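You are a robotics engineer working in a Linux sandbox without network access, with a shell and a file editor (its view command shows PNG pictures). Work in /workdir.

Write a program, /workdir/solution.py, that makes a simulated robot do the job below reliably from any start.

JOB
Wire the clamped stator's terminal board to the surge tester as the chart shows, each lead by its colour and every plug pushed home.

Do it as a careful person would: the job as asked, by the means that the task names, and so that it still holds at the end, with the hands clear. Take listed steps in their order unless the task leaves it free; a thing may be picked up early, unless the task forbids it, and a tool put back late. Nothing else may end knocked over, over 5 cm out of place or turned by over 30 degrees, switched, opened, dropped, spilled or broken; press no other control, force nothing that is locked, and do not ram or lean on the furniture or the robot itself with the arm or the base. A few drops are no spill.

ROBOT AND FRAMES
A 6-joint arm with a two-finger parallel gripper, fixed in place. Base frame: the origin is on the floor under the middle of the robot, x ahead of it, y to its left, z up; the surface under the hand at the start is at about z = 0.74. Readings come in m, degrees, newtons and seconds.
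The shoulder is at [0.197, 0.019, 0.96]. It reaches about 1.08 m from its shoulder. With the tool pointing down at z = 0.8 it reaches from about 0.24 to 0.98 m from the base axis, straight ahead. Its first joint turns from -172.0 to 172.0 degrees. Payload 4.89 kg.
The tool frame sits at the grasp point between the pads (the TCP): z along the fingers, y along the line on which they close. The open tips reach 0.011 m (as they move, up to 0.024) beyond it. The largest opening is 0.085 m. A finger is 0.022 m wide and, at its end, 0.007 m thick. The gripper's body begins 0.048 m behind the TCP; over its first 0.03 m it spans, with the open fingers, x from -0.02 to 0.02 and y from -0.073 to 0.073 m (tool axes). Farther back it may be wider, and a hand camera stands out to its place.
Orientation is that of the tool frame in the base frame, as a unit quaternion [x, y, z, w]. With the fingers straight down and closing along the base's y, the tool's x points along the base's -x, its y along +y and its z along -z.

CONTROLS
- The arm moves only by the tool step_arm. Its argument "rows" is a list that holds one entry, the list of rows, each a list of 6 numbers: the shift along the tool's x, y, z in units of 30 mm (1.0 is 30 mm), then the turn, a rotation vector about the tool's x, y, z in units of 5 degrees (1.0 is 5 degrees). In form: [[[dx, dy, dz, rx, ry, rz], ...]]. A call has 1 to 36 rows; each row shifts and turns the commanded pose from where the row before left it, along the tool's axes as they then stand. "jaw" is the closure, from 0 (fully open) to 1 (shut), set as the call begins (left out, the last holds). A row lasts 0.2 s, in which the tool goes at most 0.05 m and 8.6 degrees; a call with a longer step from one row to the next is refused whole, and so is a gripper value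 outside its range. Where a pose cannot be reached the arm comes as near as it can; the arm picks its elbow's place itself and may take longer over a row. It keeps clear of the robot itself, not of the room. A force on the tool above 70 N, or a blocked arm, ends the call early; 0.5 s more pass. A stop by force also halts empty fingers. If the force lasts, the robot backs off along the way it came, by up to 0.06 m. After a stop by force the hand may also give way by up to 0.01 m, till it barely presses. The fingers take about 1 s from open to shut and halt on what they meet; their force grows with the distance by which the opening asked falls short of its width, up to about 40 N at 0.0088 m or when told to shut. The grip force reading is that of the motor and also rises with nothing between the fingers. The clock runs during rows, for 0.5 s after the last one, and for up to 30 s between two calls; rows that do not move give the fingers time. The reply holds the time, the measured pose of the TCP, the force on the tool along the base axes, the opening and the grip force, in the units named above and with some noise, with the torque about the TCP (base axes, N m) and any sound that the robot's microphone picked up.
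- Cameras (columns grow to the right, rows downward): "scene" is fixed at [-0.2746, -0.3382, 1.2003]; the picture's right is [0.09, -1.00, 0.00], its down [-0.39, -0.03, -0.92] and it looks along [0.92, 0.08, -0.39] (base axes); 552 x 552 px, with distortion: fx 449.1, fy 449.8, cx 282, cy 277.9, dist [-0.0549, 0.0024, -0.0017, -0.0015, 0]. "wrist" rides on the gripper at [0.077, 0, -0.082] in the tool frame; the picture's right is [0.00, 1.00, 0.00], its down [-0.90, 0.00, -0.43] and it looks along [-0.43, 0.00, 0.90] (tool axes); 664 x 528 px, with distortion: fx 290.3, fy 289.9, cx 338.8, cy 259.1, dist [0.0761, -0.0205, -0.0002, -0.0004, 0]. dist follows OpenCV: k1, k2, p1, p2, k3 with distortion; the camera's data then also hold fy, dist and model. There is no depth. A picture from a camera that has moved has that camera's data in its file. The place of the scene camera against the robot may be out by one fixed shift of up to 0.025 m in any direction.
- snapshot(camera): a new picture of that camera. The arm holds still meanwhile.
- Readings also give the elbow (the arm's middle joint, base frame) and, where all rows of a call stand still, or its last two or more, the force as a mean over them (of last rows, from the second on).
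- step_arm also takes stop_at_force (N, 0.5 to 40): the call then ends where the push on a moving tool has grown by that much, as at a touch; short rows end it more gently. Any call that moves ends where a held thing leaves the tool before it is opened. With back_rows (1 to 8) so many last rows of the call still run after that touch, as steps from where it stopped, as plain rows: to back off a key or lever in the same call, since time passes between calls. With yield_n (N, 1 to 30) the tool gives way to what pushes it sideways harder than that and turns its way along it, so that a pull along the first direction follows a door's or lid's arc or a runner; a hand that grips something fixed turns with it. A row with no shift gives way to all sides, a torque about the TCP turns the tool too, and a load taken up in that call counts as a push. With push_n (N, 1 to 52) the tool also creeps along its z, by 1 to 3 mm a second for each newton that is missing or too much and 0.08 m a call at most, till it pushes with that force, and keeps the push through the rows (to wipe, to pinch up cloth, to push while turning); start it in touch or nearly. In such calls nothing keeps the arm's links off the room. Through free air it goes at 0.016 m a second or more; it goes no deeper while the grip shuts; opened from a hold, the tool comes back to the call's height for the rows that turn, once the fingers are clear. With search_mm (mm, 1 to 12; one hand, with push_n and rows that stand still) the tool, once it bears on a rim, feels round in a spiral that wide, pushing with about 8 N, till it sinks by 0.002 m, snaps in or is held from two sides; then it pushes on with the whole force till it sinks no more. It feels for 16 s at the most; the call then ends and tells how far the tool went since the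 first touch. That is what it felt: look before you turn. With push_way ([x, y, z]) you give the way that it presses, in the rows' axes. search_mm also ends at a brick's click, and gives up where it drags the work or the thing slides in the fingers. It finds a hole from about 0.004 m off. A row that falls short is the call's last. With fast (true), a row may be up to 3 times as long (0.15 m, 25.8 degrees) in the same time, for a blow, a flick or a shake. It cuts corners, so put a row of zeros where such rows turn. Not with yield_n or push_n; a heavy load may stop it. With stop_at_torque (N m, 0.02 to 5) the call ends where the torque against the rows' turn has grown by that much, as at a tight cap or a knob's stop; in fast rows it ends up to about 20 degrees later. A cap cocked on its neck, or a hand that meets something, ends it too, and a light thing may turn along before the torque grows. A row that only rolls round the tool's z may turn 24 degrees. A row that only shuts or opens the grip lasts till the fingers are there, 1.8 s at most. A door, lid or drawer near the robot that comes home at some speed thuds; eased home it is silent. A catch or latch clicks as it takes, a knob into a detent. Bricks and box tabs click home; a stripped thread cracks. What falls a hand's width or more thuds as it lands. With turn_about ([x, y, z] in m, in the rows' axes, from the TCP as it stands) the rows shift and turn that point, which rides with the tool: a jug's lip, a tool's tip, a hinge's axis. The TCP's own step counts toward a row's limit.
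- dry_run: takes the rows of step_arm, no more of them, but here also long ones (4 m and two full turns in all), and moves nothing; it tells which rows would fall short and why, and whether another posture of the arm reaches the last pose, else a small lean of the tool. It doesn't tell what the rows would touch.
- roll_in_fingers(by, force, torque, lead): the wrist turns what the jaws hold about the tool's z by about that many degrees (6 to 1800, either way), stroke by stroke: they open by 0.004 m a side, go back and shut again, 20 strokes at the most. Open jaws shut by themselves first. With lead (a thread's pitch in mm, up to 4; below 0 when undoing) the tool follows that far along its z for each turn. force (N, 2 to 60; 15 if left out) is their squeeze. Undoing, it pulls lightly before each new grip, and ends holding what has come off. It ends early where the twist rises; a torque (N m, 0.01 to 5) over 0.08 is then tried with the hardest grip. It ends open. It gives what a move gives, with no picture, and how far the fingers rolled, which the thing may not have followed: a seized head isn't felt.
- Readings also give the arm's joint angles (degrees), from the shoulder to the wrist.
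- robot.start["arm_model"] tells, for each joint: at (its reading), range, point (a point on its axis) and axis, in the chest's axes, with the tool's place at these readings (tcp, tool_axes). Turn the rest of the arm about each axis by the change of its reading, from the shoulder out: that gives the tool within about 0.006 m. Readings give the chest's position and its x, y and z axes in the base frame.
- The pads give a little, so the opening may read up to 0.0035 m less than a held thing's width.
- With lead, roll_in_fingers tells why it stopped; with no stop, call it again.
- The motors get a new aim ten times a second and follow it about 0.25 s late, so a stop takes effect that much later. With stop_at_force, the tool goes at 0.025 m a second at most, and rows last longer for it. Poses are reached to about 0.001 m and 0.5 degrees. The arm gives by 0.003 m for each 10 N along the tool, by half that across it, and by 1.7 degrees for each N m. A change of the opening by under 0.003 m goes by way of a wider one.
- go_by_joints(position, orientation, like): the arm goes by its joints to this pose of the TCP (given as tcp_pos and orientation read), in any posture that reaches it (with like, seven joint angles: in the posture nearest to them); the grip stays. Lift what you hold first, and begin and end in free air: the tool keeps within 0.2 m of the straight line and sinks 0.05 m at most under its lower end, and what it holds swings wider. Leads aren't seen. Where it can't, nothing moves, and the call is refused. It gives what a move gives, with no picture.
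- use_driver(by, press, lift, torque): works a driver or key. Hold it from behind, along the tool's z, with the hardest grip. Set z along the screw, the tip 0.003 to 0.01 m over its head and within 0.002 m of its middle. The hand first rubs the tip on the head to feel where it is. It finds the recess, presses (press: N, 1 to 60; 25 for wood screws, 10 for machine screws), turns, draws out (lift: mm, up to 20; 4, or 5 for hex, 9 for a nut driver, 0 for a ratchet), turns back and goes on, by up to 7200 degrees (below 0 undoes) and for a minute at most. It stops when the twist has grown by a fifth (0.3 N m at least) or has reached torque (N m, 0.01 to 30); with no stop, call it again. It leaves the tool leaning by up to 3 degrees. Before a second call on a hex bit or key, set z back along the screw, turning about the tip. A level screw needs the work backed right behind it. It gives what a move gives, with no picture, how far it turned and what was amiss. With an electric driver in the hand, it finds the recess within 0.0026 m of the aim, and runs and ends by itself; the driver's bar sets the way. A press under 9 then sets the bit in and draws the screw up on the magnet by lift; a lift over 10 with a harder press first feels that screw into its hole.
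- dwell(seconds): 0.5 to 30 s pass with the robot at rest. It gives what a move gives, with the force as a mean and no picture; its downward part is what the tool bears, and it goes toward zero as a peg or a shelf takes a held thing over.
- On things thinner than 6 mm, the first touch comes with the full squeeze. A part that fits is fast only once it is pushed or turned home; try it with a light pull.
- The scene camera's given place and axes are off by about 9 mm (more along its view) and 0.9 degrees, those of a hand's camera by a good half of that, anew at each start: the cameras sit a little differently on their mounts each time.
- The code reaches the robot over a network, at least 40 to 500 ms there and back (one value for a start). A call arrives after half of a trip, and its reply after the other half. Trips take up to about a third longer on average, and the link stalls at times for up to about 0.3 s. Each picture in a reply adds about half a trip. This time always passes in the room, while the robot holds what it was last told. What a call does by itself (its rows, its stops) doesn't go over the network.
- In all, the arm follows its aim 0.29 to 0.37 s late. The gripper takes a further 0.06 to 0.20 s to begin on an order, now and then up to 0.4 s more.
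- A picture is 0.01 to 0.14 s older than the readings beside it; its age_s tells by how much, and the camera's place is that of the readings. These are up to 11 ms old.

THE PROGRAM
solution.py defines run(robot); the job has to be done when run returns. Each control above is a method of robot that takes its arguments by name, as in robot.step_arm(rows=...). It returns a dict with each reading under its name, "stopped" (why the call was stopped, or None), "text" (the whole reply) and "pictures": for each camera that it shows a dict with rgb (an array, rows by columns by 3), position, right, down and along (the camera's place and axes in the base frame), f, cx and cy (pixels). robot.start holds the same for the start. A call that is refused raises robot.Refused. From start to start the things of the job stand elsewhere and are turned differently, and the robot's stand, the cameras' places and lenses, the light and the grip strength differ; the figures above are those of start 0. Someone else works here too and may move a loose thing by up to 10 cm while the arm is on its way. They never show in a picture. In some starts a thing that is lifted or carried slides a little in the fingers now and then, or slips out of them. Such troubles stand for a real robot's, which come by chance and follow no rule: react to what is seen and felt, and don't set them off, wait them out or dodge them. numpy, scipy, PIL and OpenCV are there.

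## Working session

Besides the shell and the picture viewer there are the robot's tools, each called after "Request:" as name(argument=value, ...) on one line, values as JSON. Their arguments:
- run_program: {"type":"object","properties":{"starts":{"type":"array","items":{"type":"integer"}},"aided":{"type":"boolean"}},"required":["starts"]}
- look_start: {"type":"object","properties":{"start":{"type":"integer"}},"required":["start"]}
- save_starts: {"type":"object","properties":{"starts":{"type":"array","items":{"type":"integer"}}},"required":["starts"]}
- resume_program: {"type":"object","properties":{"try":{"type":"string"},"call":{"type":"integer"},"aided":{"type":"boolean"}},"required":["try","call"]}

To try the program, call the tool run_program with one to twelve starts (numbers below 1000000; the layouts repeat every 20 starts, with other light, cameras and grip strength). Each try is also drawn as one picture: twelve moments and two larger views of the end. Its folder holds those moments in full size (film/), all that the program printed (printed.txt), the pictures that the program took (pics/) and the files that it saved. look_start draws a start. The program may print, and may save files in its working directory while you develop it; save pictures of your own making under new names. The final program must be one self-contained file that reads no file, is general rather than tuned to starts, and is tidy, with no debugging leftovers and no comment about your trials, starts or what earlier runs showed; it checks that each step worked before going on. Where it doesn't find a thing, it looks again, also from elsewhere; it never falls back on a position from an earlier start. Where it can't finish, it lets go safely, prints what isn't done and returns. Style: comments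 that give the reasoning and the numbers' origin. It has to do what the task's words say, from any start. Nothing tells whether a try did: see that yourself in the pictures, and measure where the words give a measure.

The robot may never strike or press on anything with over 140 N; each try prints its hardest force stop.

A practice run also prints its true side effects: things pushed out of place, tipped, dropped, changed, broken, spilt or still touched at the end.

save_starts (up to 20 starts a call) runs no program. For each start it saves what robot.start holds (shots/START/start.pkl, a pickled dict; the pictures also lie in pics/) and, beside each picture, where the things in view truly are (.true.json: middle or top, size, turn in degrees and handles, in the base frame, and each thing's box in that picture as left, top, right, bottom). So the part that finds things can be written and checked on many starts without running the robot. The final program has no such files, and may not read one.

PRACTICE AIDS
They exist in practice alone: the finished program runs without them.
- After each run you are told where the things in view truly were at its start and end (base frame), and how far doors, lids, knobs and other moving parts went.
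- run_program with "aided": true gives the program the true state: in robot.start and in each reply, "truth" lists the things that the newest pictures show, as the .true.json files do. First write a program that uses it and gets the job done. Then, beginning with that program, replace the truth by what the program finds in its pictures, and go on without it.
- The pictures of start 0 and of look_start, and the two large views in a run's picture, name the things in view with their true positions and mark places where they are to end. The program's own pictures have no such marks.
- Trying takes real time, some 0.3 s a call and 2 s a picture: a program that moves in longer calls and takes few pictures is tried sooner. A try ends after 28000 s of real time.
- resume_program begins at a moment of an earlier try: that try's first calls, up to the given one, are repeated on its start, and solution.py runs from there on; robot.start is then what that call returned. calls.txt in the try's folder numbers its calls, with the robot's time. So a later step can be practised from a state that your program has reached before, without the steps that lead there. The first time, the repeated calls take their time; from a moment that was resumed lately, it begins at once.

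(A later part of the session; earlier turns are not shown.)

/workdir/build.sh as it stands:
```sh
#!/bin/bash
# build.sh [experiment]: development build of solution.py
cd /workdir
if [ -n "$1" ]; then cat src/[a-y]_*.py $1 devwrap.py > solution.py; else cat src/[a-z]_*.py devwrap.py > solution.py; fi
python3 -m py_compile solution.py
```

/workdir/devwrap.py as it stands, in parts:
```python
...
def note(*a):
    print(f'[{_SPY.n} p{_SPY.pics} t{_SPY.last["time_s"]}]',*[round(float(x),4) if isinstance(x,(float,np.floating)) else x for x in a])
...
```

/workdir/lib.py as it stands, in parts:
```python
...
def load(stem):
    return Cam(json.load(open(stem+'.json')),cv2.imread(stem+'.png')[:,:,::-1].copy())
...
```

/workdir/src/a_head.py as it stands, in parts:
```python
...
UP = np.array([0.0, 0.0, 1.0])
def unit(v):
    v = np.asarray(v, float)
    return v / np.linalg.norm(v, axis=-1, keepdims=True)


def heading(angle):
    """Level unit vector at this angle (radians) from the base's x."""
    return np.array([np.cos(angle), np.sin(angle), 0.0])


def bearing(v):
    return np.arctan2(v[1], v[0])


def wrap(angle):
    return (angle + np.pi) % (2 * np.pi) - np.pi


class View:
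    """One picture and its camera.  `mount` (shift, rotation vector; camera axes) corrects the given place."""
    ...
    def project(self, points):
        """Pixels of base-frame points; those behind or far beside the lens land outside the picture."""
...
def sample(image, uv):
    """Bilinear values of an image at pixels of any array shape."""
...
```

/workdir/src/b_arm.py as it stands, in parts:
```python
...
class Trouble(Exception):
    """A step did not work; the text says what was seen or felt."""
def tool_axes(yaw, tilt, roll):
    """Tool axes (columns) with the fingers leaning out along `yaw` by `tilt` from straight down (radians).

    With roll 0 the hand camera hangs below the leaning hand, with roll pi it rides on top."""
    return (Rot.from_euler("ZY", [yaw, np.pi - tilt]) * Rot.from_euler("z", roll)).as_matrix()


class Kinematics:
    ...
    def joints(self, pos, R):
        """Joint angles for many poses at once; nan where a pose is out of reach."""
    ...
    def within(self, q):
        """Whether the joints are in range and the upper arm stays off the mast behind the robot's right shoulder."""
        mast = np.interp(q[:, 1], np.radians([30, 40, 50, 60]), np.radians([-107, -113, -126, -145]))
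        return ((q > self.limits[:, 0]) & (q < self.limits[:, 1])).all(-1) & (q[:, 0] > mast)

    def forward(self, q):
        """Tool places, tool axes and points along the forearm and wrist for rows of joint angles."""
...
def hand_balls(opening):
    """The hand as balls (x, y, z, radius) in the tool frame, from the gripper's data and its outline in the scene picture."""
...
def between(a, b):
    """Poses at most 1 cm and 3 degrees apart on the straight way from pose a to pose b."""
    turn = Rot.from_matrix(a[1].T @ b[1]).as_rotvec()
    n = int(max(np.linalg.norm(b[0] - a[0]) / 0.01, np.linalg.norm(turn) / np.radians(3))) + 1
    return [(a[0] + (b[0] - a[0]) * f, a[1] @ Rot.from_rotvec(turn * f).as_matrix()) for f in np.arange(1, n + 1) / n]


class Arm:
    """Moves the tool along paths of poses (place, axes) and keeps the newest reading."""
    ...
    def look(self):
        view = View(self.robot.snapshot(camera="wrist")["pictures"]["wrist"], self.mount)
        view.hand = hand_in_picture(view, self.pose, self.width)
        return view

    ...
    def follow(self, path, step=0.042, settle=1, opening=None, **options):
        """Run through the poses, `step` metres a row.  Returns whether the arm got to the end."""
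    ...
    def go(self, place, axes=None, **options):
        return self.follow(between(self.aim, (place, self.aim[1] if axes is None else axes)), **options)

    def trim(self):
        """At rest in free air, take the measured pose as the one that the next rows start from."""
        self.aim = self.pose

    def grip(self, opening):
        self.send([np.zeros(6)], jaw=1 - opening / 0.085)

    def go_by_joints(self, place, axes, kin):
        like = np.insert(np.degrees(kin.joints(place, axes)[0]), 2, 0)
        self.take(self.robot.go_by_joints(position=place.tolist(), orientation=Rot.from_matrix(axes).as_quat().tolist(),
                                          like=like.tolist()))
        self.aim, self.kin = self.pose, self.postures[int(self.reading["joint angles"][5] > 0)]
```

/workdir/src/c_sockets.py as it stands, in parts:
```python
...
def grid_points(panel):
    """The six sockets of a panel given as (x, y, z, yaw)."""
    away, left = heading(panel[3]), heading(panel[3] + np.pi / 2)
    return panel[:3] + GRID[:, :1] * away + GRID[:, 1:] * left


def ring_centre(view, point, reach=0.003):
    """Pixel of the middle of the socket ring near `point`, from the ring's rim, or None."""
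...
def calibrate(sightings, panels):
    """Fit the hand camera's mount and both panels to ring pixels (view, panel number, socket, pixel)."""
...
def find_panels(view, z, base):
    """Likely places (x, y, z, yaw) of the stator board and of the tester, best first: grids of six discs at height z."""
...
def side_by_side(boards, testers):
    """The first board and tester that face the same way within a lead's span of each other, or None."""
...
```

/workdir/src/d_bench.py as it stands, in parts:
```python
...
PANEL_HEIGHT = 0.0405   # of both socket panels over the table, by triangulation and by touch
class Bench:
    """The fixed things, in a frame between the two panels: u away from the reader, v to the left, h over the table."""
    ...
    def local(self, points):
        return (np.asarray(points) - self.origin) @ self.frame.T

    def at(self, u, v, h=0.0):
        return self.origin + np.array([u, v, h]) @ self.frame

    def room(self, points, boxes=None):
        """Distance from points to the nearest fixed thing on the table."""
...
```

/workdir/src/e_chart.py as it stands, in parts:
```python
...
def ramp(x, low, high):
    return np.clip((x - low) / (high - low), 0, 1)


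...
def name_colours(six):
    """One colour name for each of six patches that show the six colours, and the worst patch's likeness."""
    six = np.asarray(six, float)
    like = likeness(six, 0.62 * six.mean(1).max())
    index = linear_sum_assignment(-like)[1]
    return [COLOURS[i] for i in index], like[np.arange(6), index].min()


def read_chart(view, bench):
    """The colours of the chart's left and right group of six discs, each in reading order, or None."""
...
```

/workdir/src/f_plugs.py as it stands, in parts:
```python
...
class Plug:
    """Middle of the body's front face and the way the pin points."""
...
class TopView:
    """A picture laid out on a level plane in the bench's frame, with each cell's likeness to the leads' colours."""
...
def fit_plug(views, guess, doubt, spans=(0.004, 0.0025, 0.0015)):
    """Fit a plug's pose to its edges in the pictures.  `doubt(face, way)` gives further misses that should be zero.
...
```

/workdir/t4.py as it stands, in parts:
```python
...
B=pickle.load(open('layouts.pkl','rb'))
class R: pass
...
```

```bash
cd /workdir && cat > src/w_job.py <<'E'

# ---------------------------------------------------------------- getting about and looking

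CAMERA = np.array([0.077, 0.0, -0.082])
SIGHT = unit([-0.24, 0.0, 0.97])   # in tool axes: the middle of that part of the picture which the fingers leave free


class Scout:
    """Moves the empty hand round the bench and looks."""

    def __init__(self, robot):
        self.robot, self.arm = robot, Arm(robot)
        self.base = self.arm.kin.base
        self.bench = None
        self.standing = {}   # socket: colour of the plug that is home in it

    def obstacles(self, half=0.008, top=BODY + BOOT + 0.003):
        """The fixed things and a box round every standing plug."""
        plugs = [(u - half, u + half, v - half, v + half, h + top) for u, v, h in self.bench.local(self.bench.sockets[list(self.standing)])]
        return np.vstack([self.bench.boxes, np.reshape(plugs, (-1, 5))])

    def clearance(self, path, opening, kin=None, boxes=None):
        """For each pose the gap between hand or arm and the things on the bench; -1 where the arm cannot take the pose."""
        kin = kin or self.arm.kin
        places, axes = np.array([p for p, _ in path]), np.array([R for _, R in path])
        q = kin.joints(places, axes)
        good = kin.within(q)
        gaps = np.where(good, 1.0, -1.0)
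        if self.bench is not None and good.any():
            balls = hand_balls(opening)
            points = np.concatenate([places[good, None] + np.einsum("nij,kj->nki", axes[good], balls[:, :3]), kin.forward(q[good])[2]], 1)
            radii = np.r_[balls[:, 3], [0.065] * 4]
            # The finger tips may come right down to the table, so they are not held against it.
            over_table = points[..., 2] - self.bench.table + np.where(radii < 0.005, 0.03, 0)
            gaps[good] = (np.minimum(self.bench.room(points, self.obstacles() if boxes is None else boxes), over_table) - radii).min(1)
        return gaps

    def passable(self, path, opening, gap, kin=None):
        """Whether the arm can run through all the poses, keeping this gap and with no joint passing its end stop."""
        q = (kin or self.arm.kin).joints(np.array([p for p, _ in path]), np.array([R for _, R in path]))
        return np.abs(np.diff(q, axis=0)).max(initial=0) < 0.5 and self.clearance(path, opening, kin).min() > gap

    def swing(self, a, b):
        """Poses from a to b with every joint turning evenly, which keeps them all within their ranges."""
        kin = self.arm.kin
        qa, qb = kin.joints(*a)[0], kin.joints(*b)[0]
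        if np.isnan(qa + qb).any():
            return between(a, b)
        n = int(np.abs(qb - qa).max() / np.radians(2)) + 2
        places, axes, _ = kin.forward(np.linspace(qa, qb, n + 1)[1:-1])
        return list(zip(places, axes)) + [b]

    def raised(self, pose, z):
        """The pose lifted towards height z, drawn in or out from the shoulder as far as the arm's reach asks."""
        inward = heading(bearing(self.base - pose[0]))
        for share in (1, 0.7, 0.4):
            for back in sorted(np.arange(-0.1, 0.2, 0.01), key=abs):
                lifted = (pose[0] + UP * share * max(z - pose[0][2], 0) + inward * back, pose[1])
                if self.clearance([lifted], 0.03)[0] > 0 and self.passable(between(pose, lifted), 0.03, -0.01):
                    return lifted
        return pose

    def travel(self, goal, kin=None, opening=None, settle=2):
        """Take the empty hand to a pose, over the top of the leads that stand in the sockets."""
        arm = self.arm
        if kin not in (None, arm.kin):
            self.change_posture(kin, bearing(goal[0] - self.base))
        start = arm.aim
        table = self.bench.table if self.bench else 0.74
        for height in (0.17, 0.23, 0.30):
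            a, b = self.raised(start, table + height), self.raised(goal, table + height)
            over = self.swing(a, b)
            if min(p[2] for p, _ in over) > table + 0.14 and self.clearance(over, 0.085).min() > 0.025:
                break
        if not arm.follow(between(start, a) + over + between(b, goal), opening=opening, settle=settle):
            raise Trouble(f"the arm was stopped on its way: {arm.reading['stopped'] or 'out of reach'}")
        arm.trim()

    def change_posture(self, kin, towards):
        """The wrist is turned over high above the table and near the base, where nothing stands."""
        towards = np.clip(towards, -1.2, 1.2)
        place = np.r_[self.base[:2], 1.13] + 0.45 * heading(towards)
        if self.bench:
            self.travel((place, tool_axes(towards, 0.5, np.pi - self.arm.kin.sense * 0.9)), settle=0)
        self.arm.go_by_joints(place, tool_axes(towards, 0.5, np.pi - kin.sense * 0.9 if kin.sense > 0 else np.pi), kin)
        if self.arm.kin is not kin:
            raise Trouble("the wrist did not turn over")

    def viewpoint(self, target, distance, yaw=None, lean=0.25, roll=0.0):
        """The free pose nearest to one that looks at the target along `yaw`, `lean` from straight down."""
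        yaw = bearing(target - self.base) if yaw is None else yaw
        poses, costs = [], []
        for farther in (0, 0.06, 0.12):
            for turn in np.radians([0, -15, 15, -30, 30, -50, 50, -75, 75, -110, 110]):
                for more in np.radians(np.arange(-24, 50, 6)):
                    sight = heading(yaw + turn) * np.sin(lean + more) - UP * np.cos(lean + more)
                    axes = Rot.from_rotvec(sight * roll).as_matrix() @ tool_axes(yaw + turn, lean + more + np.arcsin(-SIGHT[0]), np.pi)
                    poses.append((target - sight * (distance + farther) - axes @ CAMERA, axes))
                    costs.append(abs(more) + 0.4 * abs(turn) + 6 * farther)
        costs = np.where(self.clearance(poses, 0.085) > 0.03, costs, np.inf)
        if np.isinf(costs.min()):
            raise Trouble("no pose to look from")
        return poses[costs.argmin()]

    def look_at(self, target, distance, **how):
        self.travel(self.viewpoint(target, distance, **how), opening=0.085)
        return self.arm.look()

    def survey(self):
        """Find both panels, then fit them and the hand camera's mount to views from several sides."""
        start, base, z = self.robot.start, self.base, 0.74 + PANEL_HEIGHT
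        guesses = []
        for name in ("scene", "wrist"):
            boards, testers = find_panels(View(start["pictures"][name]), z, base)
            pair = side_by_side(boards, testers)
            if pair:
                guesses.insert(0, (pair[0][:3] + pair[1][:3]) / 2)
            guesses += [b[:3] for b in boards[:1]]
        own = bearing(self.arm.pose[0] - base)
        sweep = [np.r_[base[:2], z] + 0.55 * heading(np.clip(own + a, -1.5, 1.5)) for a in (0, 0.6, -0.6, 1.2, -1.2, 1.8)]
        self.change_posture(self.arm.postures[0], bearing((guesses + sweep)[0] - base))
        for guess in guesses[:1] + sweep:
            view = self.look_at(guess, 0.40)
            panels = side_by_side(*find_panels(view, z, base))
            if panels:
                break
        else:
            raise Trouble("the terminal board and the tester were not found")
        self.bench = bench = Bench(panels)
        views = [view]
        for v, distance, turn, lean, roll in ((0.03, 0.24, -0.5, 0.3, -0.9), (-0.03, 0.24, 0.5, 0.3, 0.9), (0, 0.22, 0, 0.75, 0)):
            views.append(self.look_at(bench.at(0, v, PANEL_HEIGHT), distance, yaw=bench.yaw + turn, lean=lean, roll=roll))
        for reach in (0.006, 0.003, 0.002):
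            sightings = [(view, p, i, ring_centre(view, point, reach))
                         for view in views for p in (0, 1) for i, point in enumerate(grid_points(panels[p]))]
            sightings = [s for s in sightings if s[3] is not None]
            self.arm.mount, panels, miss = calibrate(sightings, panels)
        self.bench = Bench(panels)
        note("survey", len(sightings), miss, self.arm.mount, panels)
        return views

    def colours_of_sockets(self, views):
        """The lead's colour for each of the twelve sockets, from the chart.  The tester's own rings tell which group is its."""
        bench = self.bench
        circle = 0.008 * np.array([heading(a) for a in np.linspace(0, 2 * np.pi, 24)])
        rings = np.array([np.median(sample(view.rgb, view.project(bench.sockets[6:, None] + circle)), axis=1) for view in views])
        # Glare only adds light, so each ring is taken from the view in which it is darkest but one.
        rings = name_colours(rings[np.argsort(rings.sum(2), axis=0)[1], np.arange(6)])[0]
        for distance, turn, lean in ((0.38, 0, 0.9), (0.33, 0.3, 1.0), (0.43, -0.3, 0.8), (0.30, 0, 0.8)):
            groups = read_chart(self.look_at(bench.at(0.28, 0, 0.12), distance, yaw=bench.yaw + turn, lean=lean), bench)
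            if groups:
                return groups[1] + groups[0] if groups[0] == rings != groups[1] else groups[0] + groups[1]
        raise Trouble("the chart could not be read")
E
cat > src/x_hands.py <<'E'

# ---------------------------------------------------------------- taking a plug and pushing it home

PAD_CORNER = np.array([-0.011, 0.0, 0.024])   # the corner of a nearly shut pad that is lowest in a leaning hand


def plug_in_hand(slant):
    """Face and way, in tool axes, of a plug taken from the table at this angle between its pin and the fingers.

    The pads' corner reaches 6.5 mm below the plug's axis, 1 mm short of the table, and the middle of the line
    of contact is 23 mm behind the face, so that the tips stay well off the panel."""
    way = np.array([np.sin(slant), 0, np.cos(slant)])
    above = np.array([np.cos(slant), 0, -np.sin(slant)])
    return PAD_CORNER + 0.0065 * above + (0.0065 * (np.tan(slant) - 1 / np.tan(slant)) / 2 + 0.023) * way, way


def grasp_pose(plug, slant):
    axes = tool_axes(bearing(plug.way), np.pi / 2 - slant + np.arcsin(plug.way[2]), np.pi)
    return plug.face - axes @ plug_in_hand(slant)[0], axes


def upright_pose(point, held, yaw):
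    """The pose in which the held plug points straight down with its face at `point`, the fingers leaning out along `yaw`."""
    face, way = held
    axes = tool_axes(yaw, np.arctan2(way[0], way[2]), 0)
    axes = Rot.from_rotvec(np.cross(axes @ way, -UP)).as_matrix() @ axes
    return point - axes @ face, axes


def moved(pose, shift):
    return pose[0] + shift, pose[1]


class Hands(Scout):
    LOOK_UP = 0.05    # height over the grasp from which the plug is seen between the fingers
    HOVER = 0.075     # height of the plug's face over the panel at which it passes over the other leads

    def carry_path(self, start, held, socket, yaw, side, kin):
        """Poses that take a held plug to above a socket and turn it upright, with the way the hand rolls; or None.

        The way leads along the table in front of the panels, so that the cable trails there and not over the sockets."""
        bench, face = self.bench, held[0]
        goal = upright_pose(bench.sockets[socket] + UP * self.HOVER, held, yaw)
        a, b = (Rot.from_matrix(pose[1]).as_euler("ZYZ") for pose in (start, goal))
        here, there = (bench.local(pose[0] + pose[1] @ face) for pose in (start, goal))
        spin = (kin.joints(*goal) - kin.joints(*start))[0, 5]
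        roll = np.sign(spin)
        turn = np.array([wrap(b[0] - a[0]), b[1] - a[1], roll * ((roll * (b[2] - a[2])) % (2 * np.pi))])
        for lane in (-0.12, -0.09, -0.06, -0.02):
            high = 0.085 if lane < -0.1 else there[2]
            beyond = there[1] - 0.03 * np.sign(here[1] - there[1])
            entry = np.clip(here[1], -0.24, 0.24)
            corners = np.array([here, (*here[:2], max(high, here[2])), (min(lane, here[0]), entry, high), (lane, beyond, high),
                                ((lane + there[0]) / 2, there[1], there[2]), there])
            marks = np.r_[0, np.cumsum(np.linalg.norm(np.diff(corners, axis=0), axis=1) + 1e-6)]
            along = np.linspace(0, marks[-1], 70)
            points = bench.origin + np.array([np.interp(along, marks, c) for c in corners.T]).T @ bench.frame
            for begin, end in ((0.15, 0.85), (0.4, 1.0), (0.0, 0.5), (0.65, 1.0)):
                share = ramp((along - marks[1]) / (marks[-1] - marks[1]), begin, end)
                axes = Rot.from_euler("ZYZ", a + share[:, None] * turn).as_matrix()
                path = list(zip(points - axes @ face, axes))
                if self.passable(path, 0.015, 0.002, kin):
                    return path, roll
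        return None

    def insertion_yaws(self, held, socket, kin):
        """The directions of the fingers with which a plug so held can go into the socket, with their gaps to other leads."""
        yaws = self.bench.yaw + np.radians(np.arange(-90, 91, 10))
        point = self.bench.sockets[socket]
        home = [upright_pose(point - UP * 0.003, held, yaw) for yaw in yaws]
        good = (self.clearance(home, 0.028, kin) > 0.002) & (self.clearance([moved(p, UP * self.HOVER) for p in home], 0.015, kin) > 0)
        # A standing plug's cable arches up to 7 cm over the panel.
        return yaws[good], self.clearance(home, 0.028, kin, self.obstacles(0.02, 0.07))[good]

    def plan(self, plug, socket, side):
        """The best way to take this plug and put it in: (cost, posture, slant, yaw at the socket), or None."""
        options = []
        for kin in self.arm.postures:
            for slant in np.radians([30, 35, 40, 45, 50, 55]):
                grasp, held = grasp_pose(plug, slant), plug_in_hand(slant)
                if self.clearance([grasp, moved(grasp, UP * self.LOOK_UP)], 0.028, kin).min() < 0.002:
                    continue
                for yaw, gap in zip(*self.insertion_yaws(held, socket, kin)):
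                    roll = np.sign((kin.joints(*upright_pose(self.bench.sockets[socket], held, yaw)) - kin.joints(*grasp))[0, 5])
                    # The cable ends up on the side to which the hand rolls; a hand turned that way lets it fall to the front.
                    cost = (abs(yaw - self.bench.yaw - roll * 0.9) + 0.8 * (roll != side) + 3 * abs(slant - np.radians(33))
                            + 25 * max(-gap, 0) + 0.4 * (kin is not self.arm.kin) + 0.3 * (kin.sense > 0))
                    options.append((cost, kin, slant, yaw))
        for cost, kin, slant, yaw in sorted(options, key=lambda o: o[0])[:40]:
            if self.carry_path(grasp_pose(plug, slant), plug_in_hand(slant), socket, yaw, side, kin):
                return cost, kin, slant, yaw
        return None

    def reach(self, goal, **options):
        """Go to a pose in two legs; the second makes up for what the joints' friction left over in the first."""
        arm = self.arm
        short = moved(goal, unit(arm.aim[0] - goal[0]) * 0.008)
        if not arm.go(*short, step=0.02, settle=2):
            return False
        return arm.go(goal[0] + short[0] - arm.pose[0], goal[1], step=0.004, settle=2, **options)

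    def lying(self, view, rough):
        """A plug's pose from one picture, given that it lies on the table or on a cable there."""
        rest = rough.at(-BODY / 2)[2]
        return fit_plug([view], rough, lambda face, way: [((face - way * BODY / 2)[2] - rest) / 0.001, way[2] / 0.03])

    def take(self, plug, kin, slant, opening):
        """Grip a lying plug.  Returns its face and way in tool axes."""
        arm = self.arm
        self.travel(moved(grasp_pose(plug, slant), UP * self.LOOK_UP), kin, opening=opening)
        view = arm.look()
        near = self.lying(view, plug)
        note("near", near.face, near.way, near.quality, near.face - plug.face)
        if near.quality < 0.6:
            raise Trouble(f"the {plug.colour} plug is no longer where it was seen")
        self.reach(grasp_pose(near, slant), stop_at_force=8)
        place, axes = arm.pose
        arm.grip(0)
        note("grip", arm.width, arm.reading["gripper_force"], arm.pose[0] - grasp_pose(near, slant)[0], arm.force)
        if not 0.0125 < arm.width < 0.0162:
            raise Trouble(f"the fingers closed to {arm.width * 1000:.1f} mm, not on the plug alone")
        flat = np.array([1, 0, 1])
        return (near.face - place) @ axes * flat, unit(near.way @ axes * flat)

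    def check_hold(self, colour, held):
        """The held plug's face and way as the hand camera sees them now."""
        place, axes = self.arm.pose
        view = self.arm.look()

        def doubt(face, way):
            shift, turn = (face - place) @ axes - held[0], way @ axes - held[1]
            return np.r_[shift / (0.002, 0.0004, 0.002), turn / (0.03, 0.008, 0.03)]

        plug = fit_plug([view], Plug(colour, place + axes @ held[0], axes @ held[1]), doubt)
        now = (plug.face - place) @ axes, plug.way @ axes
        note("hold", now[0] - held[0], now[1] - held[1], plug.quality, held)
        return held

    def insert(self, held, socket, yaw):
        arm, point = self.arm, self.bench.sockets[socket]

        def pose(height):
            return upright_pose(point + UP * height, held, yaw)

        def face():
            return arm.pose[0] + arm.pose[1] @ held[0] - point

        arm.go(*pose(PIN + 0.008), step=0.02, settle=2)
        off = pose(PIN + 0.008)[0] - arm.pose[0]
        note("above", face(), arm.force)
        arm.look()
        arm.go(*moved(pose(PIN - 0.006), off), step=0.003, settle=2, stop_at_force=6)
        note("in", face(), arm.force)
        if face()[2] > PIN - 0.003:
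            return False
        arm.go(*moved(pose(-0.007), off), step=0.003, settle=2, stop_at_force=25)
        note("home", face(), arm.force)
        return "snap" in arm.text

    def sweep(self, held, socket, yaw):
        arm, point = self.arm, self.bench.sockets[socket]
        centre = upright_pose(point + UP * (PIN + 0.001), held, yaw)
        arm.go(*moved(centre, UP * 0.008), settle=2, step=0.02)
        arm.trim()
        self.reach(centre, stop_at_force=5)
        note("sweep", arm.pose[0] - centre[0], arm.force)
        centre = arm.aim
        turns = np.linspace(0, 2.2, 90)
        arm.follow([moved(centre, heading(2 * np.pi * t) * min(0.016 * t, 0.016)) for t in turns] + [centre], step=0.008, settle=2)
        note("swept", arm.pose[0] - centre[0], arm.force)
        arm.look()

    def let_go(self):
        arm = self.arm
        arm.go(*arm.pose, settle=0) if False else None
        arm.grip(0.028)
        arm.trim()
        arm.go(arm.aim[0] - arm.aim[1][:, 2] * 0.06, step=0.02, settle=2)
        note("back", arm.force)
E
cat > exp5.py <<'E'
def run(robot):
    J=Hands(robot); views=J.survey(); b=J.bench
    want=J.colours_of_sockets(views); note(want)
    order=[('red',0),('red',1),('blue',0),('blue',1),('yellow',1),('yellow',0),('green',1),('green',0),('black',1),('black',0),('white',0),('white',1)]
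    for colour,panel in order:
        socket=[i for i in range(6*panel,6*panel+6) if want[i]==colour][0]
        sv=0.3 if colour in('red','blue','white') else -0.3
        for attempt in range(2):
          try:
            view=J.look_at(b.at(0.03,sv),0.33,yaw=b.yaw)
            top=TopView(view,b,RADIUS,b.at(0.03,sv),0.3)
            plugs=[J.lying(view,p) for p in top.plugs(colour)[:3]]
            plugs=[p for p in plugs if p.quality>0.75]
            mate=[i for i in J.standing if J.standing[i]==colour]
            side=np.sign(b.local(b.sockets[mate[0]]-b.sockets[socket]+b.origin)[1]) if mate else np.sign(sv)
            plans=[(J.plan(p,socket,side),p) for p in plugs]
            plans=[x for x in plans if x[0]]
            note('==',colour,socket,len(plugs),len(plans))
            if not plans: break
            (cost,kin,slant,yaw),plug=min(plans,key=lambda x:x[0][0])
            note('plan',cost,kin.sense,np.degrees(slant),np.degrees(yaw-b.yaw),b.local(plug.face))
            held=J.take(plug,kin,slant,0.028)
            J.arm.trim()
            path,roll=J.carry_path(J.arm.aim,held,socket,yaw,side,kin)
            ok=J.arm.follow(path,step=0.03,settle=2)
            note('carried',ok,roll,J.arm.width,J.arm.force)
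            J.arm.trim()
            J.check_hold(colour,held)
            ok=J.insert(held,socket,yaw)
            if not ok:
                J.arm.look()
                J.sweep(held,socket,yaw)
                ok=J.insert(held,socket,yaw)
            J.let_go()
            J.standing[socket]=colour
            J.look_at(b.at(-0.02,0,0.04),0.3,yaw=b.yaw,lean=0.3)
            break
          except Trouble as e:
            note('trouble',e)
            J.arm.grip(0.028)
E
./build.sh exp5.py && cat > t6.py <<'E'
from t4 import *
import time
def job(s):
    r=R(); r.start=pickle.load(open(f'shots/{s}/start.pkl','rb')); J=Hands(r); J.bench=Bench(B[s][0]); J.arm.kin=J.arm.postures[0]; return J
want=['green', 'black', 'white', 'red', 'yellow', 'blue','red', 'yellow', 'blue', 'black', 'white', 'green']
if __name__=='__main__':
  for s in (12,0,13):
    J=job(s); b=J.bench;t=time.time();out=[]
    for p in plugs(s,b)[::2]:
        for socket in [i for i in range(12) if want[i]==p.colour]:
            r=J.plan(p,socket,np.sign(b.local(p.face)[1]))
            out.append(f'{p.colour[:3]}{socket}:'+('-' if not r else '%.1f,%d,%d,%d'%(r[0],r[1].sense,np.degrees(r[2]),np.degrees(r[3]-b.yaw))))
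    print(s,' '.join(out),time.time()-t)
E
python3 t6.py
```

```text
12 whi2:0.1,-1,35,50 whi10:0.1,-1,35,50 red3:0.1,-1,35,50 red6:0.1,-1,35,50 blu5:0.1,-1,35,50 blu8:0.1,-1,35,50 yel4:0.1,-1,35,-50 yel7:0.1,-1,35,-50 gre0:0.3,-1,35,-40 gre11:0.1,-1,35,-50 bla1:0.3,-1,35,-40 bla9:0.1,-1,35,-50 3.2344412803649902
0 whi2:0.8,1,35,50 whi10:0.8,1,35,50 red3:0.1,-1,35,50 red6:0.1,-1,35,50 blu5:0.1,-1,35,50 blu8:0.1,-1,35,50 yel4:0.3,-1,35,-40 yel7:0.1,-1,35,-49 gre0:0.5,-1,35,-29 gre11:0.1,-1,35,-49 gre0:0.5,-1,35,-29 gre11:0.1,-1,35,-49 2.83857798576355
13 whi2:0.1,-1,35,50 whi10:0.1,-1,35,50 red3:0.1,-1,35,50 red6:0.1,-1,35,50 blu5:0.1,-1,35,50 blu8:0.1,-1,35,50 yel4:- yel7:- gre0:0.9,-1,35,50 gre11:0.1,-1,35,-50 bla1:0.9,-1,35,50 bla9:0.9,-1,35,50 3.7754809856414795
```

Request:
run_program(starts=[12,0], aided=true)

```text
start 12: the program ran to its end; ended at 623 s after 246 calls; force stops 0; side effects: none; picture: runs/009_start12/film.png
truly, at the start (base frame, m): red test lead middle [0.716, 0.126, 0.743]; red plug middle [0.831, 0.045, 0.747], turned -133.0 degrees; red plug middle [0.805, 0.017, 0.748], turned -132.0 degrees; yellow test lead middle [0.311, -0.312, 0.745]; yellow plug middle [0.42, -0.4, 0.747], turned -119.0 degrees; blue test lead middle [0.805, -0.01, 0.743]; blue plug middle [0.878, -0.13, 0.747], turned -157.0 degrees; blue plug middle [0.843, -0.145, 0.747], turned -157.0 degrees; black test lead middle [0.167, -0.476, 0.743]; black plug middle [0.307, -0.485, 0.747], turned -102.0 degrees; black plug middle [0.299, -0.523, 0.747], turned -102.0 degrees; white test lead middle [0.846, 0.055, 0.743]; white plug middle [0.953, -0.001, 0.747], turned -97.0 degrees; white plug middle [0.949, -0.039, 0.747], turned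 -97.0 degrees; green test lead middle [0.322, -0.335, 0.743]; green plug middle [0.403, -0.447, 0.747], turned -153.0 degrees
truly, at the end (base frame, m): red test lead middle [0.595, -0.131, 0.813]; red plug middle [0.564, -0.237, 0.793], turned 121.0 degrees; red plug middle [0.658, -0.069, 0.793], turned 101.0 degrees; yellow test lead middle [0.524, -0.216, 0.838]; yellow plug middle [0.532, -0.268, 0.793], turned 23.0 degrees; yellow plug middle [0.627, -0.1, 0.793], turned 34.0 degrees; blue test lead middle [0.533, -0.194, 0.806]; blue plug middle [0.501, -0.299, 0.793], turned 143.0 degrees; blue plug middle [0.596, -0.131, 0.797], turned 104.0 degrees; black test lead middle [0.586, -0.142, 0.836]; black plug middle [0.664, -0.137, 0.793], turned 98.0 degrees; black plug middle [0.527, -0.2, 0.793], turned -7.0 degrees; white test lead middle [0.588, -0.13, 0.834]; white plug middle [0.496, -0.231, 0.793], turned 139.0 degrees; white plug middle [0.633, -0.168, 0.793], turned 117.0 degrees; green test lead middle [0.574, -0.177, 0.821]
 0.0111] [-1.92  0.44  1.73]
   [188] t=469.6 None ['heard: snap']
[188 p58 t469.6] home [-0.0003  0.0001 -0.0011] [-3.7   0.57 16.38]
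[190 p58 t474.1] back [-0.1   0.14  0.53]
[194 p60 t483.8] == black 1 1 1
[194 p60 t483.8] plan 1.5095 -1 30.0 0.0 [-0.0388 -0.3009  0.0073]
[196 p61 t489.8] near [ 0.3403 -0.3697  0.7469] [-0.4061 -0.9132  0.0344] 0.9394 [-0.0003 -0.0003 -0.0007]
[199 p61 t497.1] grip 0.0148 39.7 [-0.      0.0003  0.0006] [-0.41 -0.04  3.9 ]
[201 p61 t507.5] carried True -1.0 0.0148 [ 0.08  0.29 -0.29]
[202 p62 t507.5] hold [-0.0019  0.0004  0.0023] [ 0.0012  0.0119 -0.0008] 0.7576 (array([ 0.0042, -0.    ,  0.037 ]), array([0.501 , 0.    , 0.8655]))
[203 p62 t510.6] above [ 0.0002 -0.0006  0.0241] [-0.59 -0.17  0.  ]
[205 p63 t513.9] in [-0.0012  0.      0.0114] [-2.57  0.85  2.41]
   [206] t=516.8 None ['heard: snap']
[206 p63 t516.8] home [-0.0009 -0.0004 -0.0004] [-2.27  0.34 18.46]
[208 p63 t521.7] back [ 0.   -0.19 -0.07]
[212 p65 t532.2] == white 2 2 2
[212 p65 t532.2] plan 0.7236 -1 35.0 70.0 [0.1734 0.3722 0.007 ]
[214 p66 t537.5] near [ 0.9659 -0.0428  0.7471] [ 0.9868 -0.162   0.0079] 1.0 [-0.0004  0.0003 -0.0001]
[217 p66 t544.2] grip 0.0149 38.4 [ 0.0009 -0.0002  0.0005] [0.08 0.32 0.2 ]
[218 p66 t551.9] carried True 1.0 0.0149 [0.06 0.07 0.05]
[219 p67 t551.9] hold [-0.0015 -0.0004  0.    ] [ 0.0191  0.0161 -0.0138] 0.6667 (array([ 0.0054, -0.    ,  0.0368]), array([0.5729, 0.    , 0.8197]))
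[220 p67 t555.1] above [ 0.0001 -0.0005  0.0233] [ 0.06  0.34 -0.21]
[222 p68 t558.4] in [-0.0003 -0.0001  0.0111] [-1.46  1.56  2.44]
   [223] t=561.2 None ['heard: snap']
[223 p68 t561.2] home [-0.0002  0.0001 -0.0014] [-2.78  1.63 11.7 ]
[225 p68 t565.5] back [ 2.02  2.09 -0.63]
[229 p70 t574.6] == white 10 1 1
[229 p70 t574.6] plan 4.5649 1 40.0 80.0 [0.0376 0.3536 0.0079]
[233 p71 t588.6] near [0.8565 0.0396 0.7475] [0.298  0.9543 0.0214] 1.0 [-0.0006 -0.0001 -0.0006]
[236 p71 t595.7] grip 0.0151 38.9 [ 0.0003  0.001  -0.0003] [ 0.05 -0.26 -0.12]
[237 p71 t603.6] carried True -1.0 0.0151 [ 0.29 -0.16 -0.5 ]
[238 p72 t603.6] hold [-0.0011 -0.0002 -0.0007] [ 0.0022  0.0016 -0.0019] 0.6364 (array([ 0.0076, -0.    ,  0.0356]), array([ 0.6424, -0.    ,  0.7664]))
[239 p72 t606.7] above [-0.0003 -0.001   0.0246] [0.36 0.1  1.39]
[241 p73 t610.0] in [-0.0007 -0.0003  0.0113] [-1.05  1.42  5.46]
   [242] t=612.9 None ['heard: snap']
[242 p73 t612.9] home [-0.0011 -0.0005 -0.0002] [-3.16  4.07 23.62]
[244 p73 t617.8] back [ 2.05  1.09 -0.87]

start 0: the program crashed; ended at 167 s after 77 calls; force stops 0; side effects: surge lead blue b is still touched; picture: runs/009_start0/film.png
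truly, at the start (base frame, m): red test lead middle [0.843, -0.057, 0.743]; red plug middle [0.945, -0.153, 0.747], turned -141.0 degrees; red plug middle [0.915, -0.177, 0.747], turned -141.0 degrees; yellow test lead middle [0.428, -0.403, 0.743]; yellow plug middle [0.515, -0.515, 0.747], turned -155.0 degrees; yellow plug middle [0.48, -0.531, 0.747], turned -155.0 degrees; blue test lead middle [0.74, 0.011, 0.743]; blue plug middle [0.798, -0.117, 0.747], turned -164.0 degrees; black test lead middle [0.409, -0.512, 0.745]; black plug middle [0.493, -0.624, 0.747], turned -154.0 degrees; black plug middle [0.458, -0.641, 0.747], turned -154.0 degrees; white test lead middle [0.833, 0.153, 0.743]; white plug middle [0.9, 0.03, 0.747], turned -159.0 degrees; white plug middle [0.864, 0.016, 0.747], turned -159.0 degrees; green test lead middle [0.258, -0.487, 0.743]; green plug middle [0.394, -0.523, 0.747], turned -113.0 degrees
truly, at the end (base frame, m): red test lead middle [0.605, -0.193, 0.831]; red plug middle [0.62, -0.08, 0.748], turned -46.0 degrees; red plug middle [0.563, -0.307, 0.793], turned 92.0 degrees; yellow test lead middle [0.428, -0.403, 0.743]; yellow plug middle [0.515, -0.515, 0.747], turned -155.0 degrees; yellow plug middle [0.48, -0.531, 0.747], turned -155.0 degrees; blue test lead middle [0.57, -0.109, 0.787]; blue plug middle [0.596, -0.201, 0.793], turned 98.0 degrees; blue plug middle [0.726, -0.051, 0.747], turned 111.0 degrees; black test lead middle [0.409, -0.512, 0.745]; black plug middle [0.493, -0.624, 0.747], turned -154.0 degrees; black plug middle [0.458, -0.641, 0.747], turned -154.0 degrees; white test lead middle [0.833, 0.153, 0.743]; white plug middle [0.9, 0.03, 0.747], turned -159.0 degrees; white plug middle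 [0.864, 0.016, 0.747], turned -159.0 degrees; green test lead middle [0.258, -0.487, 0.743]
28 p10 t61.5] swept [-0.0003 -0.0001 -0.0005] [-0.1   0.22 -0.19]
[30 p11 t63.3] above [-0.0007  0.      0.0235] [ 0.05  0.18 -0.04]
[32 p12 t66.1] in [ 0.001  -0.0008  0.013 ] [0.09 0.09 5.29]
[34 p12 t70.2] back [0.   0.03 0.09]
[38 p14 t79.0] == red 6 1 1
[38 p14 t79.0] plan 0.1321 -1 35.0 50.0 [0.101  0.3161 0.0069]
[40 p15 t83.4] near [ 0.8746 -0.1026  0.7471] [ 0.9573 -0.2868  0.0357] 1.0 [-0.0003 -0.     -0.    ]
[43 p15 t89.2] grip 0.0147 40.0 [-0.0003  0.0001  0.0004] [-0.01  0.    0.1 ]
[44 p15 t96.8] carried True 1.0 0.0147 [ 0.07 -0.05 -0.29]
[45 p16 t96.8] hold [-0.0004 -0.0001 -0.0013] [ 0.0233 -0.0027 -0.0168] 0.9091 (array([0.006 , 0.    , 0.0377]), array([0.5722, 0.    , 0.8201]))
[46 p16 t99.4] above [-0.0016 -0.0014  0.0241] [ 0.07 -0.11 -0.25]
[48 p17 t102.2] in [-0.0003  0.0006  0.0101] [-1.63 -2.1   3.57]
   [49] t=104.9 None ['heard: snap']
[49 p17 t104.9] home [ 0.0002  0.0005 -0.0007] [ 0.8  -0.88 18.37]
[51 p17 t109.2] back [-0.39  0.08  0.19]
[55 p19 t118.1] == blue 5 2 2
[55 p19 t118.1] plan 0.1321 -1 35.0 50.0 [0.0689 0.2453 0.0069]
[57 p20 t123.0] near [ 0.8019 -0.1296  0.7467] [ 0.3065 -0.9515  0.0267] 1.0 [-0.0002  0.0004 -0.0004]
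[60 p20 t128.7] grip 0.015 39.9 [0.0007 0.0005 0.0006] [0.5  0.26 3.86]
[61 p20 t135.4] carried True 1.0 0.0151 [ 0.08 -0.23 -0.28]
[62 p21 t135.4] hold [-0.0006 -0.0008 -0.0007] [ 0.021  -0.0052 -0.0153] 0.9091 (array([0.006 , 0.    , 0.0371]), array([0.579 , 0.    , 0.8153]))
[63 p21 t138.1] above [-0.0002 -0.0012  0.0235] [ 0.23 -0.06 -0.36]
[65 p22 t140.8] in [0.0003 0.0006 0.0107] [-0.37  2.02  1.63]
   [66] t=143.6 None ['heard: snap']
[66 p22 t143.6] home [ 0.0003  0.0002 -0.0009] [ 0.43  1.2  13.49]
[68 p22 t147.8] back [-0.08 -0.1  -0.19]
[72 p24 t156.5] == blue 8 1 1
[72 p24 t156.5] plan 0.9175 -1 50.0 50.0 [-0.0348  0.2586  0.0067]
[74 p25 t161.2] near [ 0.7384 -0.0473  0.7489] [0.9309 0.3641 0.0299] 1.0 [ 0.0002 -0.0001  0.0019]
[77 p25 t166.7] grip 0.0148 39.6 [-0.0003  0.001   0.0001] [0.14 0.24 0.11]
Traceback (most recent call last):
  File "solution.py", line 1050, in run
    _run(_SPY)
    ~~~~^^^^^^
  File "solution.py", line 999, in run
    path,roll=J.carry_path(J.arm.aim,held,socket,yaw,side,kin)
    ^^^^^^^^^
TypeError: cannot unpack non-iterable NoneType object
```

```bash
cd /workdir; grep -v "plan\|near\|carried\|snap" runs/009_start12/printed.txt | cut -c1-130 | head -90; head -22 runs/009_start0/printed.txt | cut -c1-150
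```

```text
[15 p7 t36.8] survey 46 0.0823 [-0.0018  0.0058 -0.0045  0.0062 -0.0072 -0.0021] [array([ 0.6463, -0.1181,  0.7808, -0.7849]), arr
[17 p8 t41.9] ['green', 'black', 'white', 'red', 'yellow', 'blue', 'red', 'yellow', 'blue', 'black', 'white', 'green']
[19 p9 t46.3] == red 3 2 2
[24 p10 t57.7] grip 0.0151 39.0 [0.0011 0.0012 0.0034] [1.82 1.38 7.1 ]
[26 p11 t64.5] hold [-0.0002  0.0001 -0.0009] [ 0.0405  0.0157 -0.0294] 0.9697 (array([ 0.0028, -0.    ,  0.0389]), array([0.5656,
[27 p11 t67.7] above [-0.0011  0.0005  0.0241] [-0.1   0.22 -0.35]
[29 p12 t71.0] in [ 0.0006 -0.0003  0.0108] [ 1.5  -1.03  1.03]
[30 p12 t73.8] home [ 0.0003 -0.0004 -0.0014] [ 0.92 -0.36 12.67]
[32 p12 t78.8] back [-0.01  0.07  0.52]
[36 p14 t88.3] == red 6 1 1
[41 p15 t100.2] grip 0.0149 39.3 [ 0.0001 -0.0009  0.0034] [-0.85 -0.35  7.27]
[43 p16 t107.9] hold [-0.0012  0.0001  0.001 ] [ 0.0041  0.0106 -0.0029] 1.0 (array([0.0032, 0.    , 0.0385]), array([ 0.5699, -0.
[44 p16 t111.0] above [-0.0003 -0.0005  0.0234] [-0.08  0.09 -0.28]
[46 p17 t114.3] in [-0.001  -0.0004  0.0111] [-0.41 -1.63  1.91]
[47 p17 t117.1] home [-0.0003 -0.0001 -0.0004] [ 0.7  -0.66 15.96]
[49 p17 t122.1] back [-0.26  0.06 -0.27]
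[53 p19 t131.6] == blue 5 2 2
[58 p20 t144.0] grip 0.0156 39.2 [ 0.0003 -0.0002  0.0005] [0.13 0.23 0.43]
[60 p21 t151.1] hold [-0.0011 -0.0001  0.0004] [ 0.0332  0.008  -0.0245] 0.7879 (array([0.0059, 0.    , 0.037 ]), array([ 0.576 , 
[61 p21 t154.2] above [0.0008 0.0001 0.0246] [-0.32  0.35 -0.33]
[63 p22 t157.5] in [-0.0004 -0.0003  0.0108] [-2.38  0.42  2.51]
[64 p22 t160.3] home [-0.0004 -0.0002  0.0016] [-0.28  1.92 23.21]
[68 p23 t166.7] sweep [ 0.0006  0.0001 -0.0001] [-0.02 -0.15 -0.29]
[69 p23 t173.1] swept [0.0005 0.0003 0.0004] [ 0.02 -0.31 -0.02]
[71 p24 t175.4] above [ 0.0005 -0.      0.0247] [ 0.07  0.17 -0.17]
[73 p25 t178.7] in [-0.0001 -0.0003  0.0112] [-1.35 -1.06  1.87]
[74 p25 t181.5] home [ 0.0003 -0.0003  0.0019] [-3.1   0.31 22.79]
[76 p25 t186.5] back [ 0.16 -0.05  0.17]
[80 p27 t195.9] == blue 8 1 1
[85 p28 t207.3] grip 0.0146 38.9 [-0.0008  0.0007  0.0012] [-0.06 -0.04  0.03]
[87 p29 t215.4] hold [-0.0016 -0.0002  0.0001] [ 0.0164 -0.0034 -0.0118] 0.9697 (array([0.0058, 0.    , 0.0386]), array([ 0.5761, 
[88 p29 t218.4] above [ 0.0003 -0.0004  0.0229] [ 0.39  0.02 -0.19]
[90 p30 t221.7] in [-0.0004  0.0006  0.0109] [-1.1  -1.31  1.44]
[91 p30 t224.6] home [-0.0003  0.0005 -0.002 ] [ 0.71 -1.14 14.08]
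[93 p30 t229.3] back [-0.02 -0.21  0.13]
[97 p32 t238.8] == yellow 7 2 2
[102 p33 t250.6] grip 0.0146 38.7 [0.0001 0.0002 0.0004] [0.58 1.39 4.25]
[104 p34 t257.8] hold [-0.0017  0.0004 -0.0007] [-0.001   0.0046  0.0008] 1.0 (array([ 0.0081, -0.    ,  0.0365]), array([ 0.6422,
[105 p34 t260.8] above [ 0.0002 -0.001   0.0243] [ 0.18 -0.12 -0.34]
[107 p35 t264.2] in [-0.0013  0.0005  0.0102] [-2.6   0.73  1.92]
[108 p35 t267.0] home [-0.001   0.0004 -0.0015] [-3.69  1.35 15.19]
[110 p35 t272.0] back [-0.37 -0.19  0.23]
[114 p37 t282.3] == yellow 4 1 1
[119 p38 t294.5] grip 0.0149 38.3 [0.0007 0.0007 0.0006] [1.14 0.72 3.02]
[122 p39 t304.8] hold [-0.0006 -0.     -0.0007] [ 0.0573  0.0077 -0.0431] 0.8485 (array([0.0062, 0.    , 0.0378]), array([ 0.5715,
[123 p39 t307.9] above [-0.0003 -0.0006  0.0235] [ 0.11 -0.1  -0.53]
[125 p40 t311.2] in [-0.0006 -0.0002  0.0111] [-1.69 -2.26  1.89]
[126 p40 t314.1] home [-0.0007 -0.0004 -0.0012] [-0.57 -2.93 13.91]
[128 p40 t319.0] back [ 2.   -3.62 -2.3 ]
[132 p42 t329.6] == green 11 2 2
[137 p43 t341.2] grip 0.0149 38.9 [-0.0004  0.0002  0.0007] [ 0.04  0.02 -0.22]
[139 p44 t349.1] hold [-0.0007  0.0007 -0.0007] [ 0.0227  0.0033 -0.0163] 0.8485 (array([ 0.0057, -0.    ,  0.0379]), array([0.572
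[140 p44 t352.2] above [-0.0006 -0.0002  0.0242] [-0.13  0.01 -0.67]
[142 p45 t355.4] in [-0.0009 -0.0003  0.0106] [-3.18 -2.    2.15]
[143 p45 t358.3] home [-0.0005 -0.0009 -0.0016] [-3.94 -2.42 16.41]
[145 p45 t362.9] back [-0.16 -0.18  0.29]
[149 p47 t372.3] == green 0 1 1
[154 p48 t384.1] grip 0.0148 38.5 [0.0006 0.0001 0.0004] [-0.24 -0.16  0.65]
[157 p49 t394.9] hold [-0.0019  0.0004  0.0005] [ 0.0074  0.0141 -0.0044] 0.8788 (array([0.0039, 0.    , 0.0374]), array([ 0.4963,
[158 p49 t398.0] above [-0.0002 -0.      0.0233] [ 0.   -0.17 -0.44]
[160 p50 t401.3] in [-0.0007 -0.0004  0.0116] [-1.63 -1.82  1.66]
[161 p50 t404.1] home [-0.0006 -0.0007 -0.0019] [-3.27 -1.83 11.72]
[163 p50 t408.6] back [-0.06 -0.03  0.31]
[167 p52 t418.9] == black 9 2 2
[172 p53 t431.4] grip 0.0148 38.6 [-0.0002  0.0001  0.0001] [ 0.33 -0.03  0.49]
[174 p54 t439.1] hold [-0.0018  0.0006  0.0007] [ 0.0189  0.0017 -0.0137] 0.8485 (array([ 0.0065, -0.    ,  0.0371]), array([ 0.57
[175 p54 t442.1] above [-0.0008  0.      0.0243] [-0.26 -0.01 -0.16]
[177 p55 t445.4] in [-0.0003  0.0007  0.0114] [-3.2   1.53  2.48]
[178 p55 t448.3] home [-0.0002  0.0003  0.0023] [-3.08  0.81 20.64]
[182 p56 t454.7] sweep [-0.0003 -0.0004  0.0009] [ 0.15  0.   -0.3 ]
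[183 p56 t461.1] swept [-0.     -0.0005  0.0004] [ 0.24  0.15 -0.27]
[185 p57 t463.4] above [-0.0003 -0.001   0.0248] [-0.17  0.13 -0.04]
[187 p58 t466.7] in [-0.0004  0.0003  0.0111] [-1.92  0.44  1.73]
[188 p58 t469.6] home [-0.0003  0.0001 -0.0011] [-3.7   0.57 16.38]
[190 p58 t474.1] back [-0.1   0.14  0.53]
[194 p60 t483.8] == black 1 1 1
[199 p61 t497.1] grip 0.0148 39.7 [-0.      0.0003  0.0006] [-0.41 -0.04  3.9 ]
[202 p62 t507.5] hold [-0.0019  0.0004  0.0023] [ 0.0012  0.0119 -0.0008] 0.7576 (array([ 0.0042, -0.    ,  0.037 ]), array([0.501
[203 p62 t510.6] above [ 0.0002 -0.0006  0.0241] [-0.59 -0.17  0.  ]
[205 p63 t513.9] in [-0.0012  0.      0.0114] [-2.57  0.85  2.41]
[206 p63 t516.8] home [-0.0009 -0.0004 -0.0004] [-2.27  0.34 18.46]
[208 p63 t521.7] back [ 0.   -0.19 -0.07]
[212 p65 t532.2] == white 2 2 2
[217 p66 t544.2] grip 0.0149 38.4 [ 0.0009 -0.0002  0.0005] [0.08 0.32 0.2 ]
[219 p67 t551.9] hold [-0.0015 -0.0004  0.    ] [ 0.0191  0.0161 -0.0138] 0.6667 (array([ 0.0054, -0.    ,  0.0368]), array([0.572
[220 p67 t555.1] above [ 0.0001 -0.0005  0.0233] [ 0.06  0.34 -0.21]
[222 p68 t558.4] in [-0.0003 -0.0001  0.0111] [-1.46  1.56  2.44]
[223 p68 t561.2] home [-0.0002  0.0001 -0.0014] [-2.78  1.63 11.7 ]
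[225 p68 t565.5] back [ 2.02  2.09 -0.63]
[229 p70 t574.6] == white 10 1 1
[9 p4 t19.8] survey 47 0.0849 [-0.0024  0.0003  0.0012 -0.0021 -0.0079 -0.0046] [array([ 0.6457, -0.1888,  0.7809, -0.7863]), array([ 0.5141, -0.3203,
[11 p5 t23.8] ['green', 'black', 'white', 'red', 'yellow', 'blue', 'red', 'yellow', 'blue', 'black', 'white', 'green']
[13 p6 t27.5] == red 3 2 2
[13 p6 t27.5] plan 0.1321 -1 35.0 50.0 [0.1997 0.3283 0.0068]
[15 p7 t32.2] near [ 0.9527 -0.1636  0.7472] [ 0.6301 -0.7759  0.03  ] 1.0 [-0.0006  0.0003  0.0001]
[18 p7 t38.3] grip 0.0148 39.4 [ 0.0007  0.0006 -0.    ] [0.3  0.02 0.06]
[19 p7 t45.2] carried True 1.0 0.0148 [ 0.11 -0.2  -0.23]
[20 p8 t45.2] hold [ 0.0006  0.0002 -0.0008] [ 0.0798  0.0097 -0.0618] 0.8788 (array([0.0061, 0.    , 0.0371]), array([0.5708, 0.    , 0.8211]))
[21 p8 t47.8] above [-0.0005  0.0009  0.0237] [ 0.31 -0.33 -0.24]
   [23] t=50.4 stopped in row 8: the force on the tool changed by as much as was asked; the commanded pose now lies on the row's line, as far along as
[23 p9 t50.4] in [-0.0003  0.0009  0.0131] [-1.62  0.74  7.26]
[27 p10 t55.3] sweep [-0.0003 -0.      0.0005] [ 0.25 -0.35 -0.37]
[28 p10 t61.5] swept [-0.0003 -0.0001 -0.0005] [-0.1   0.22 -0.19]
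[30 p11 t63.3] above [-0.0007  0.      0.0235] [ 0.05  0.18 -0.04]
[32 p12 t66.1] in [ 0.001  -0.0008  0.013 ] [0.09 0.09 5.29]
[34 p12 t70.2] back [0.   0.03 0.09]
[38 p14 t79.0] == red 6 1 1
[38 p14 t79.0] plan 0.1321 -1 35.0 50.0 [0.101  0.3161 0.0069]
[40 p15 t83.4] near [ 0.8746 -0.1026  0.7471] [ 0.9573 -0.2868  0.0357] 1.0 [-0.0003 -0.     -0.    ]
[43 p15 t89.2] grip 0.0147 40.0 [-0.0003  0.0001  0.0004] [-0.01  0.    0.1 ]
[44 p15 t96.8] carried True 1.0 0.0147 [ 0.07 -0.05 -0.29]
[45 p16 t96.8] hold [-0.0004 -0.0001 -0.0013] [ 0.0233 -0.0027 -0.0168] 0.9091 (array([0.006 , 0.    , 0.0377]), array([0.5722, 0.    , 0.8201]))
```

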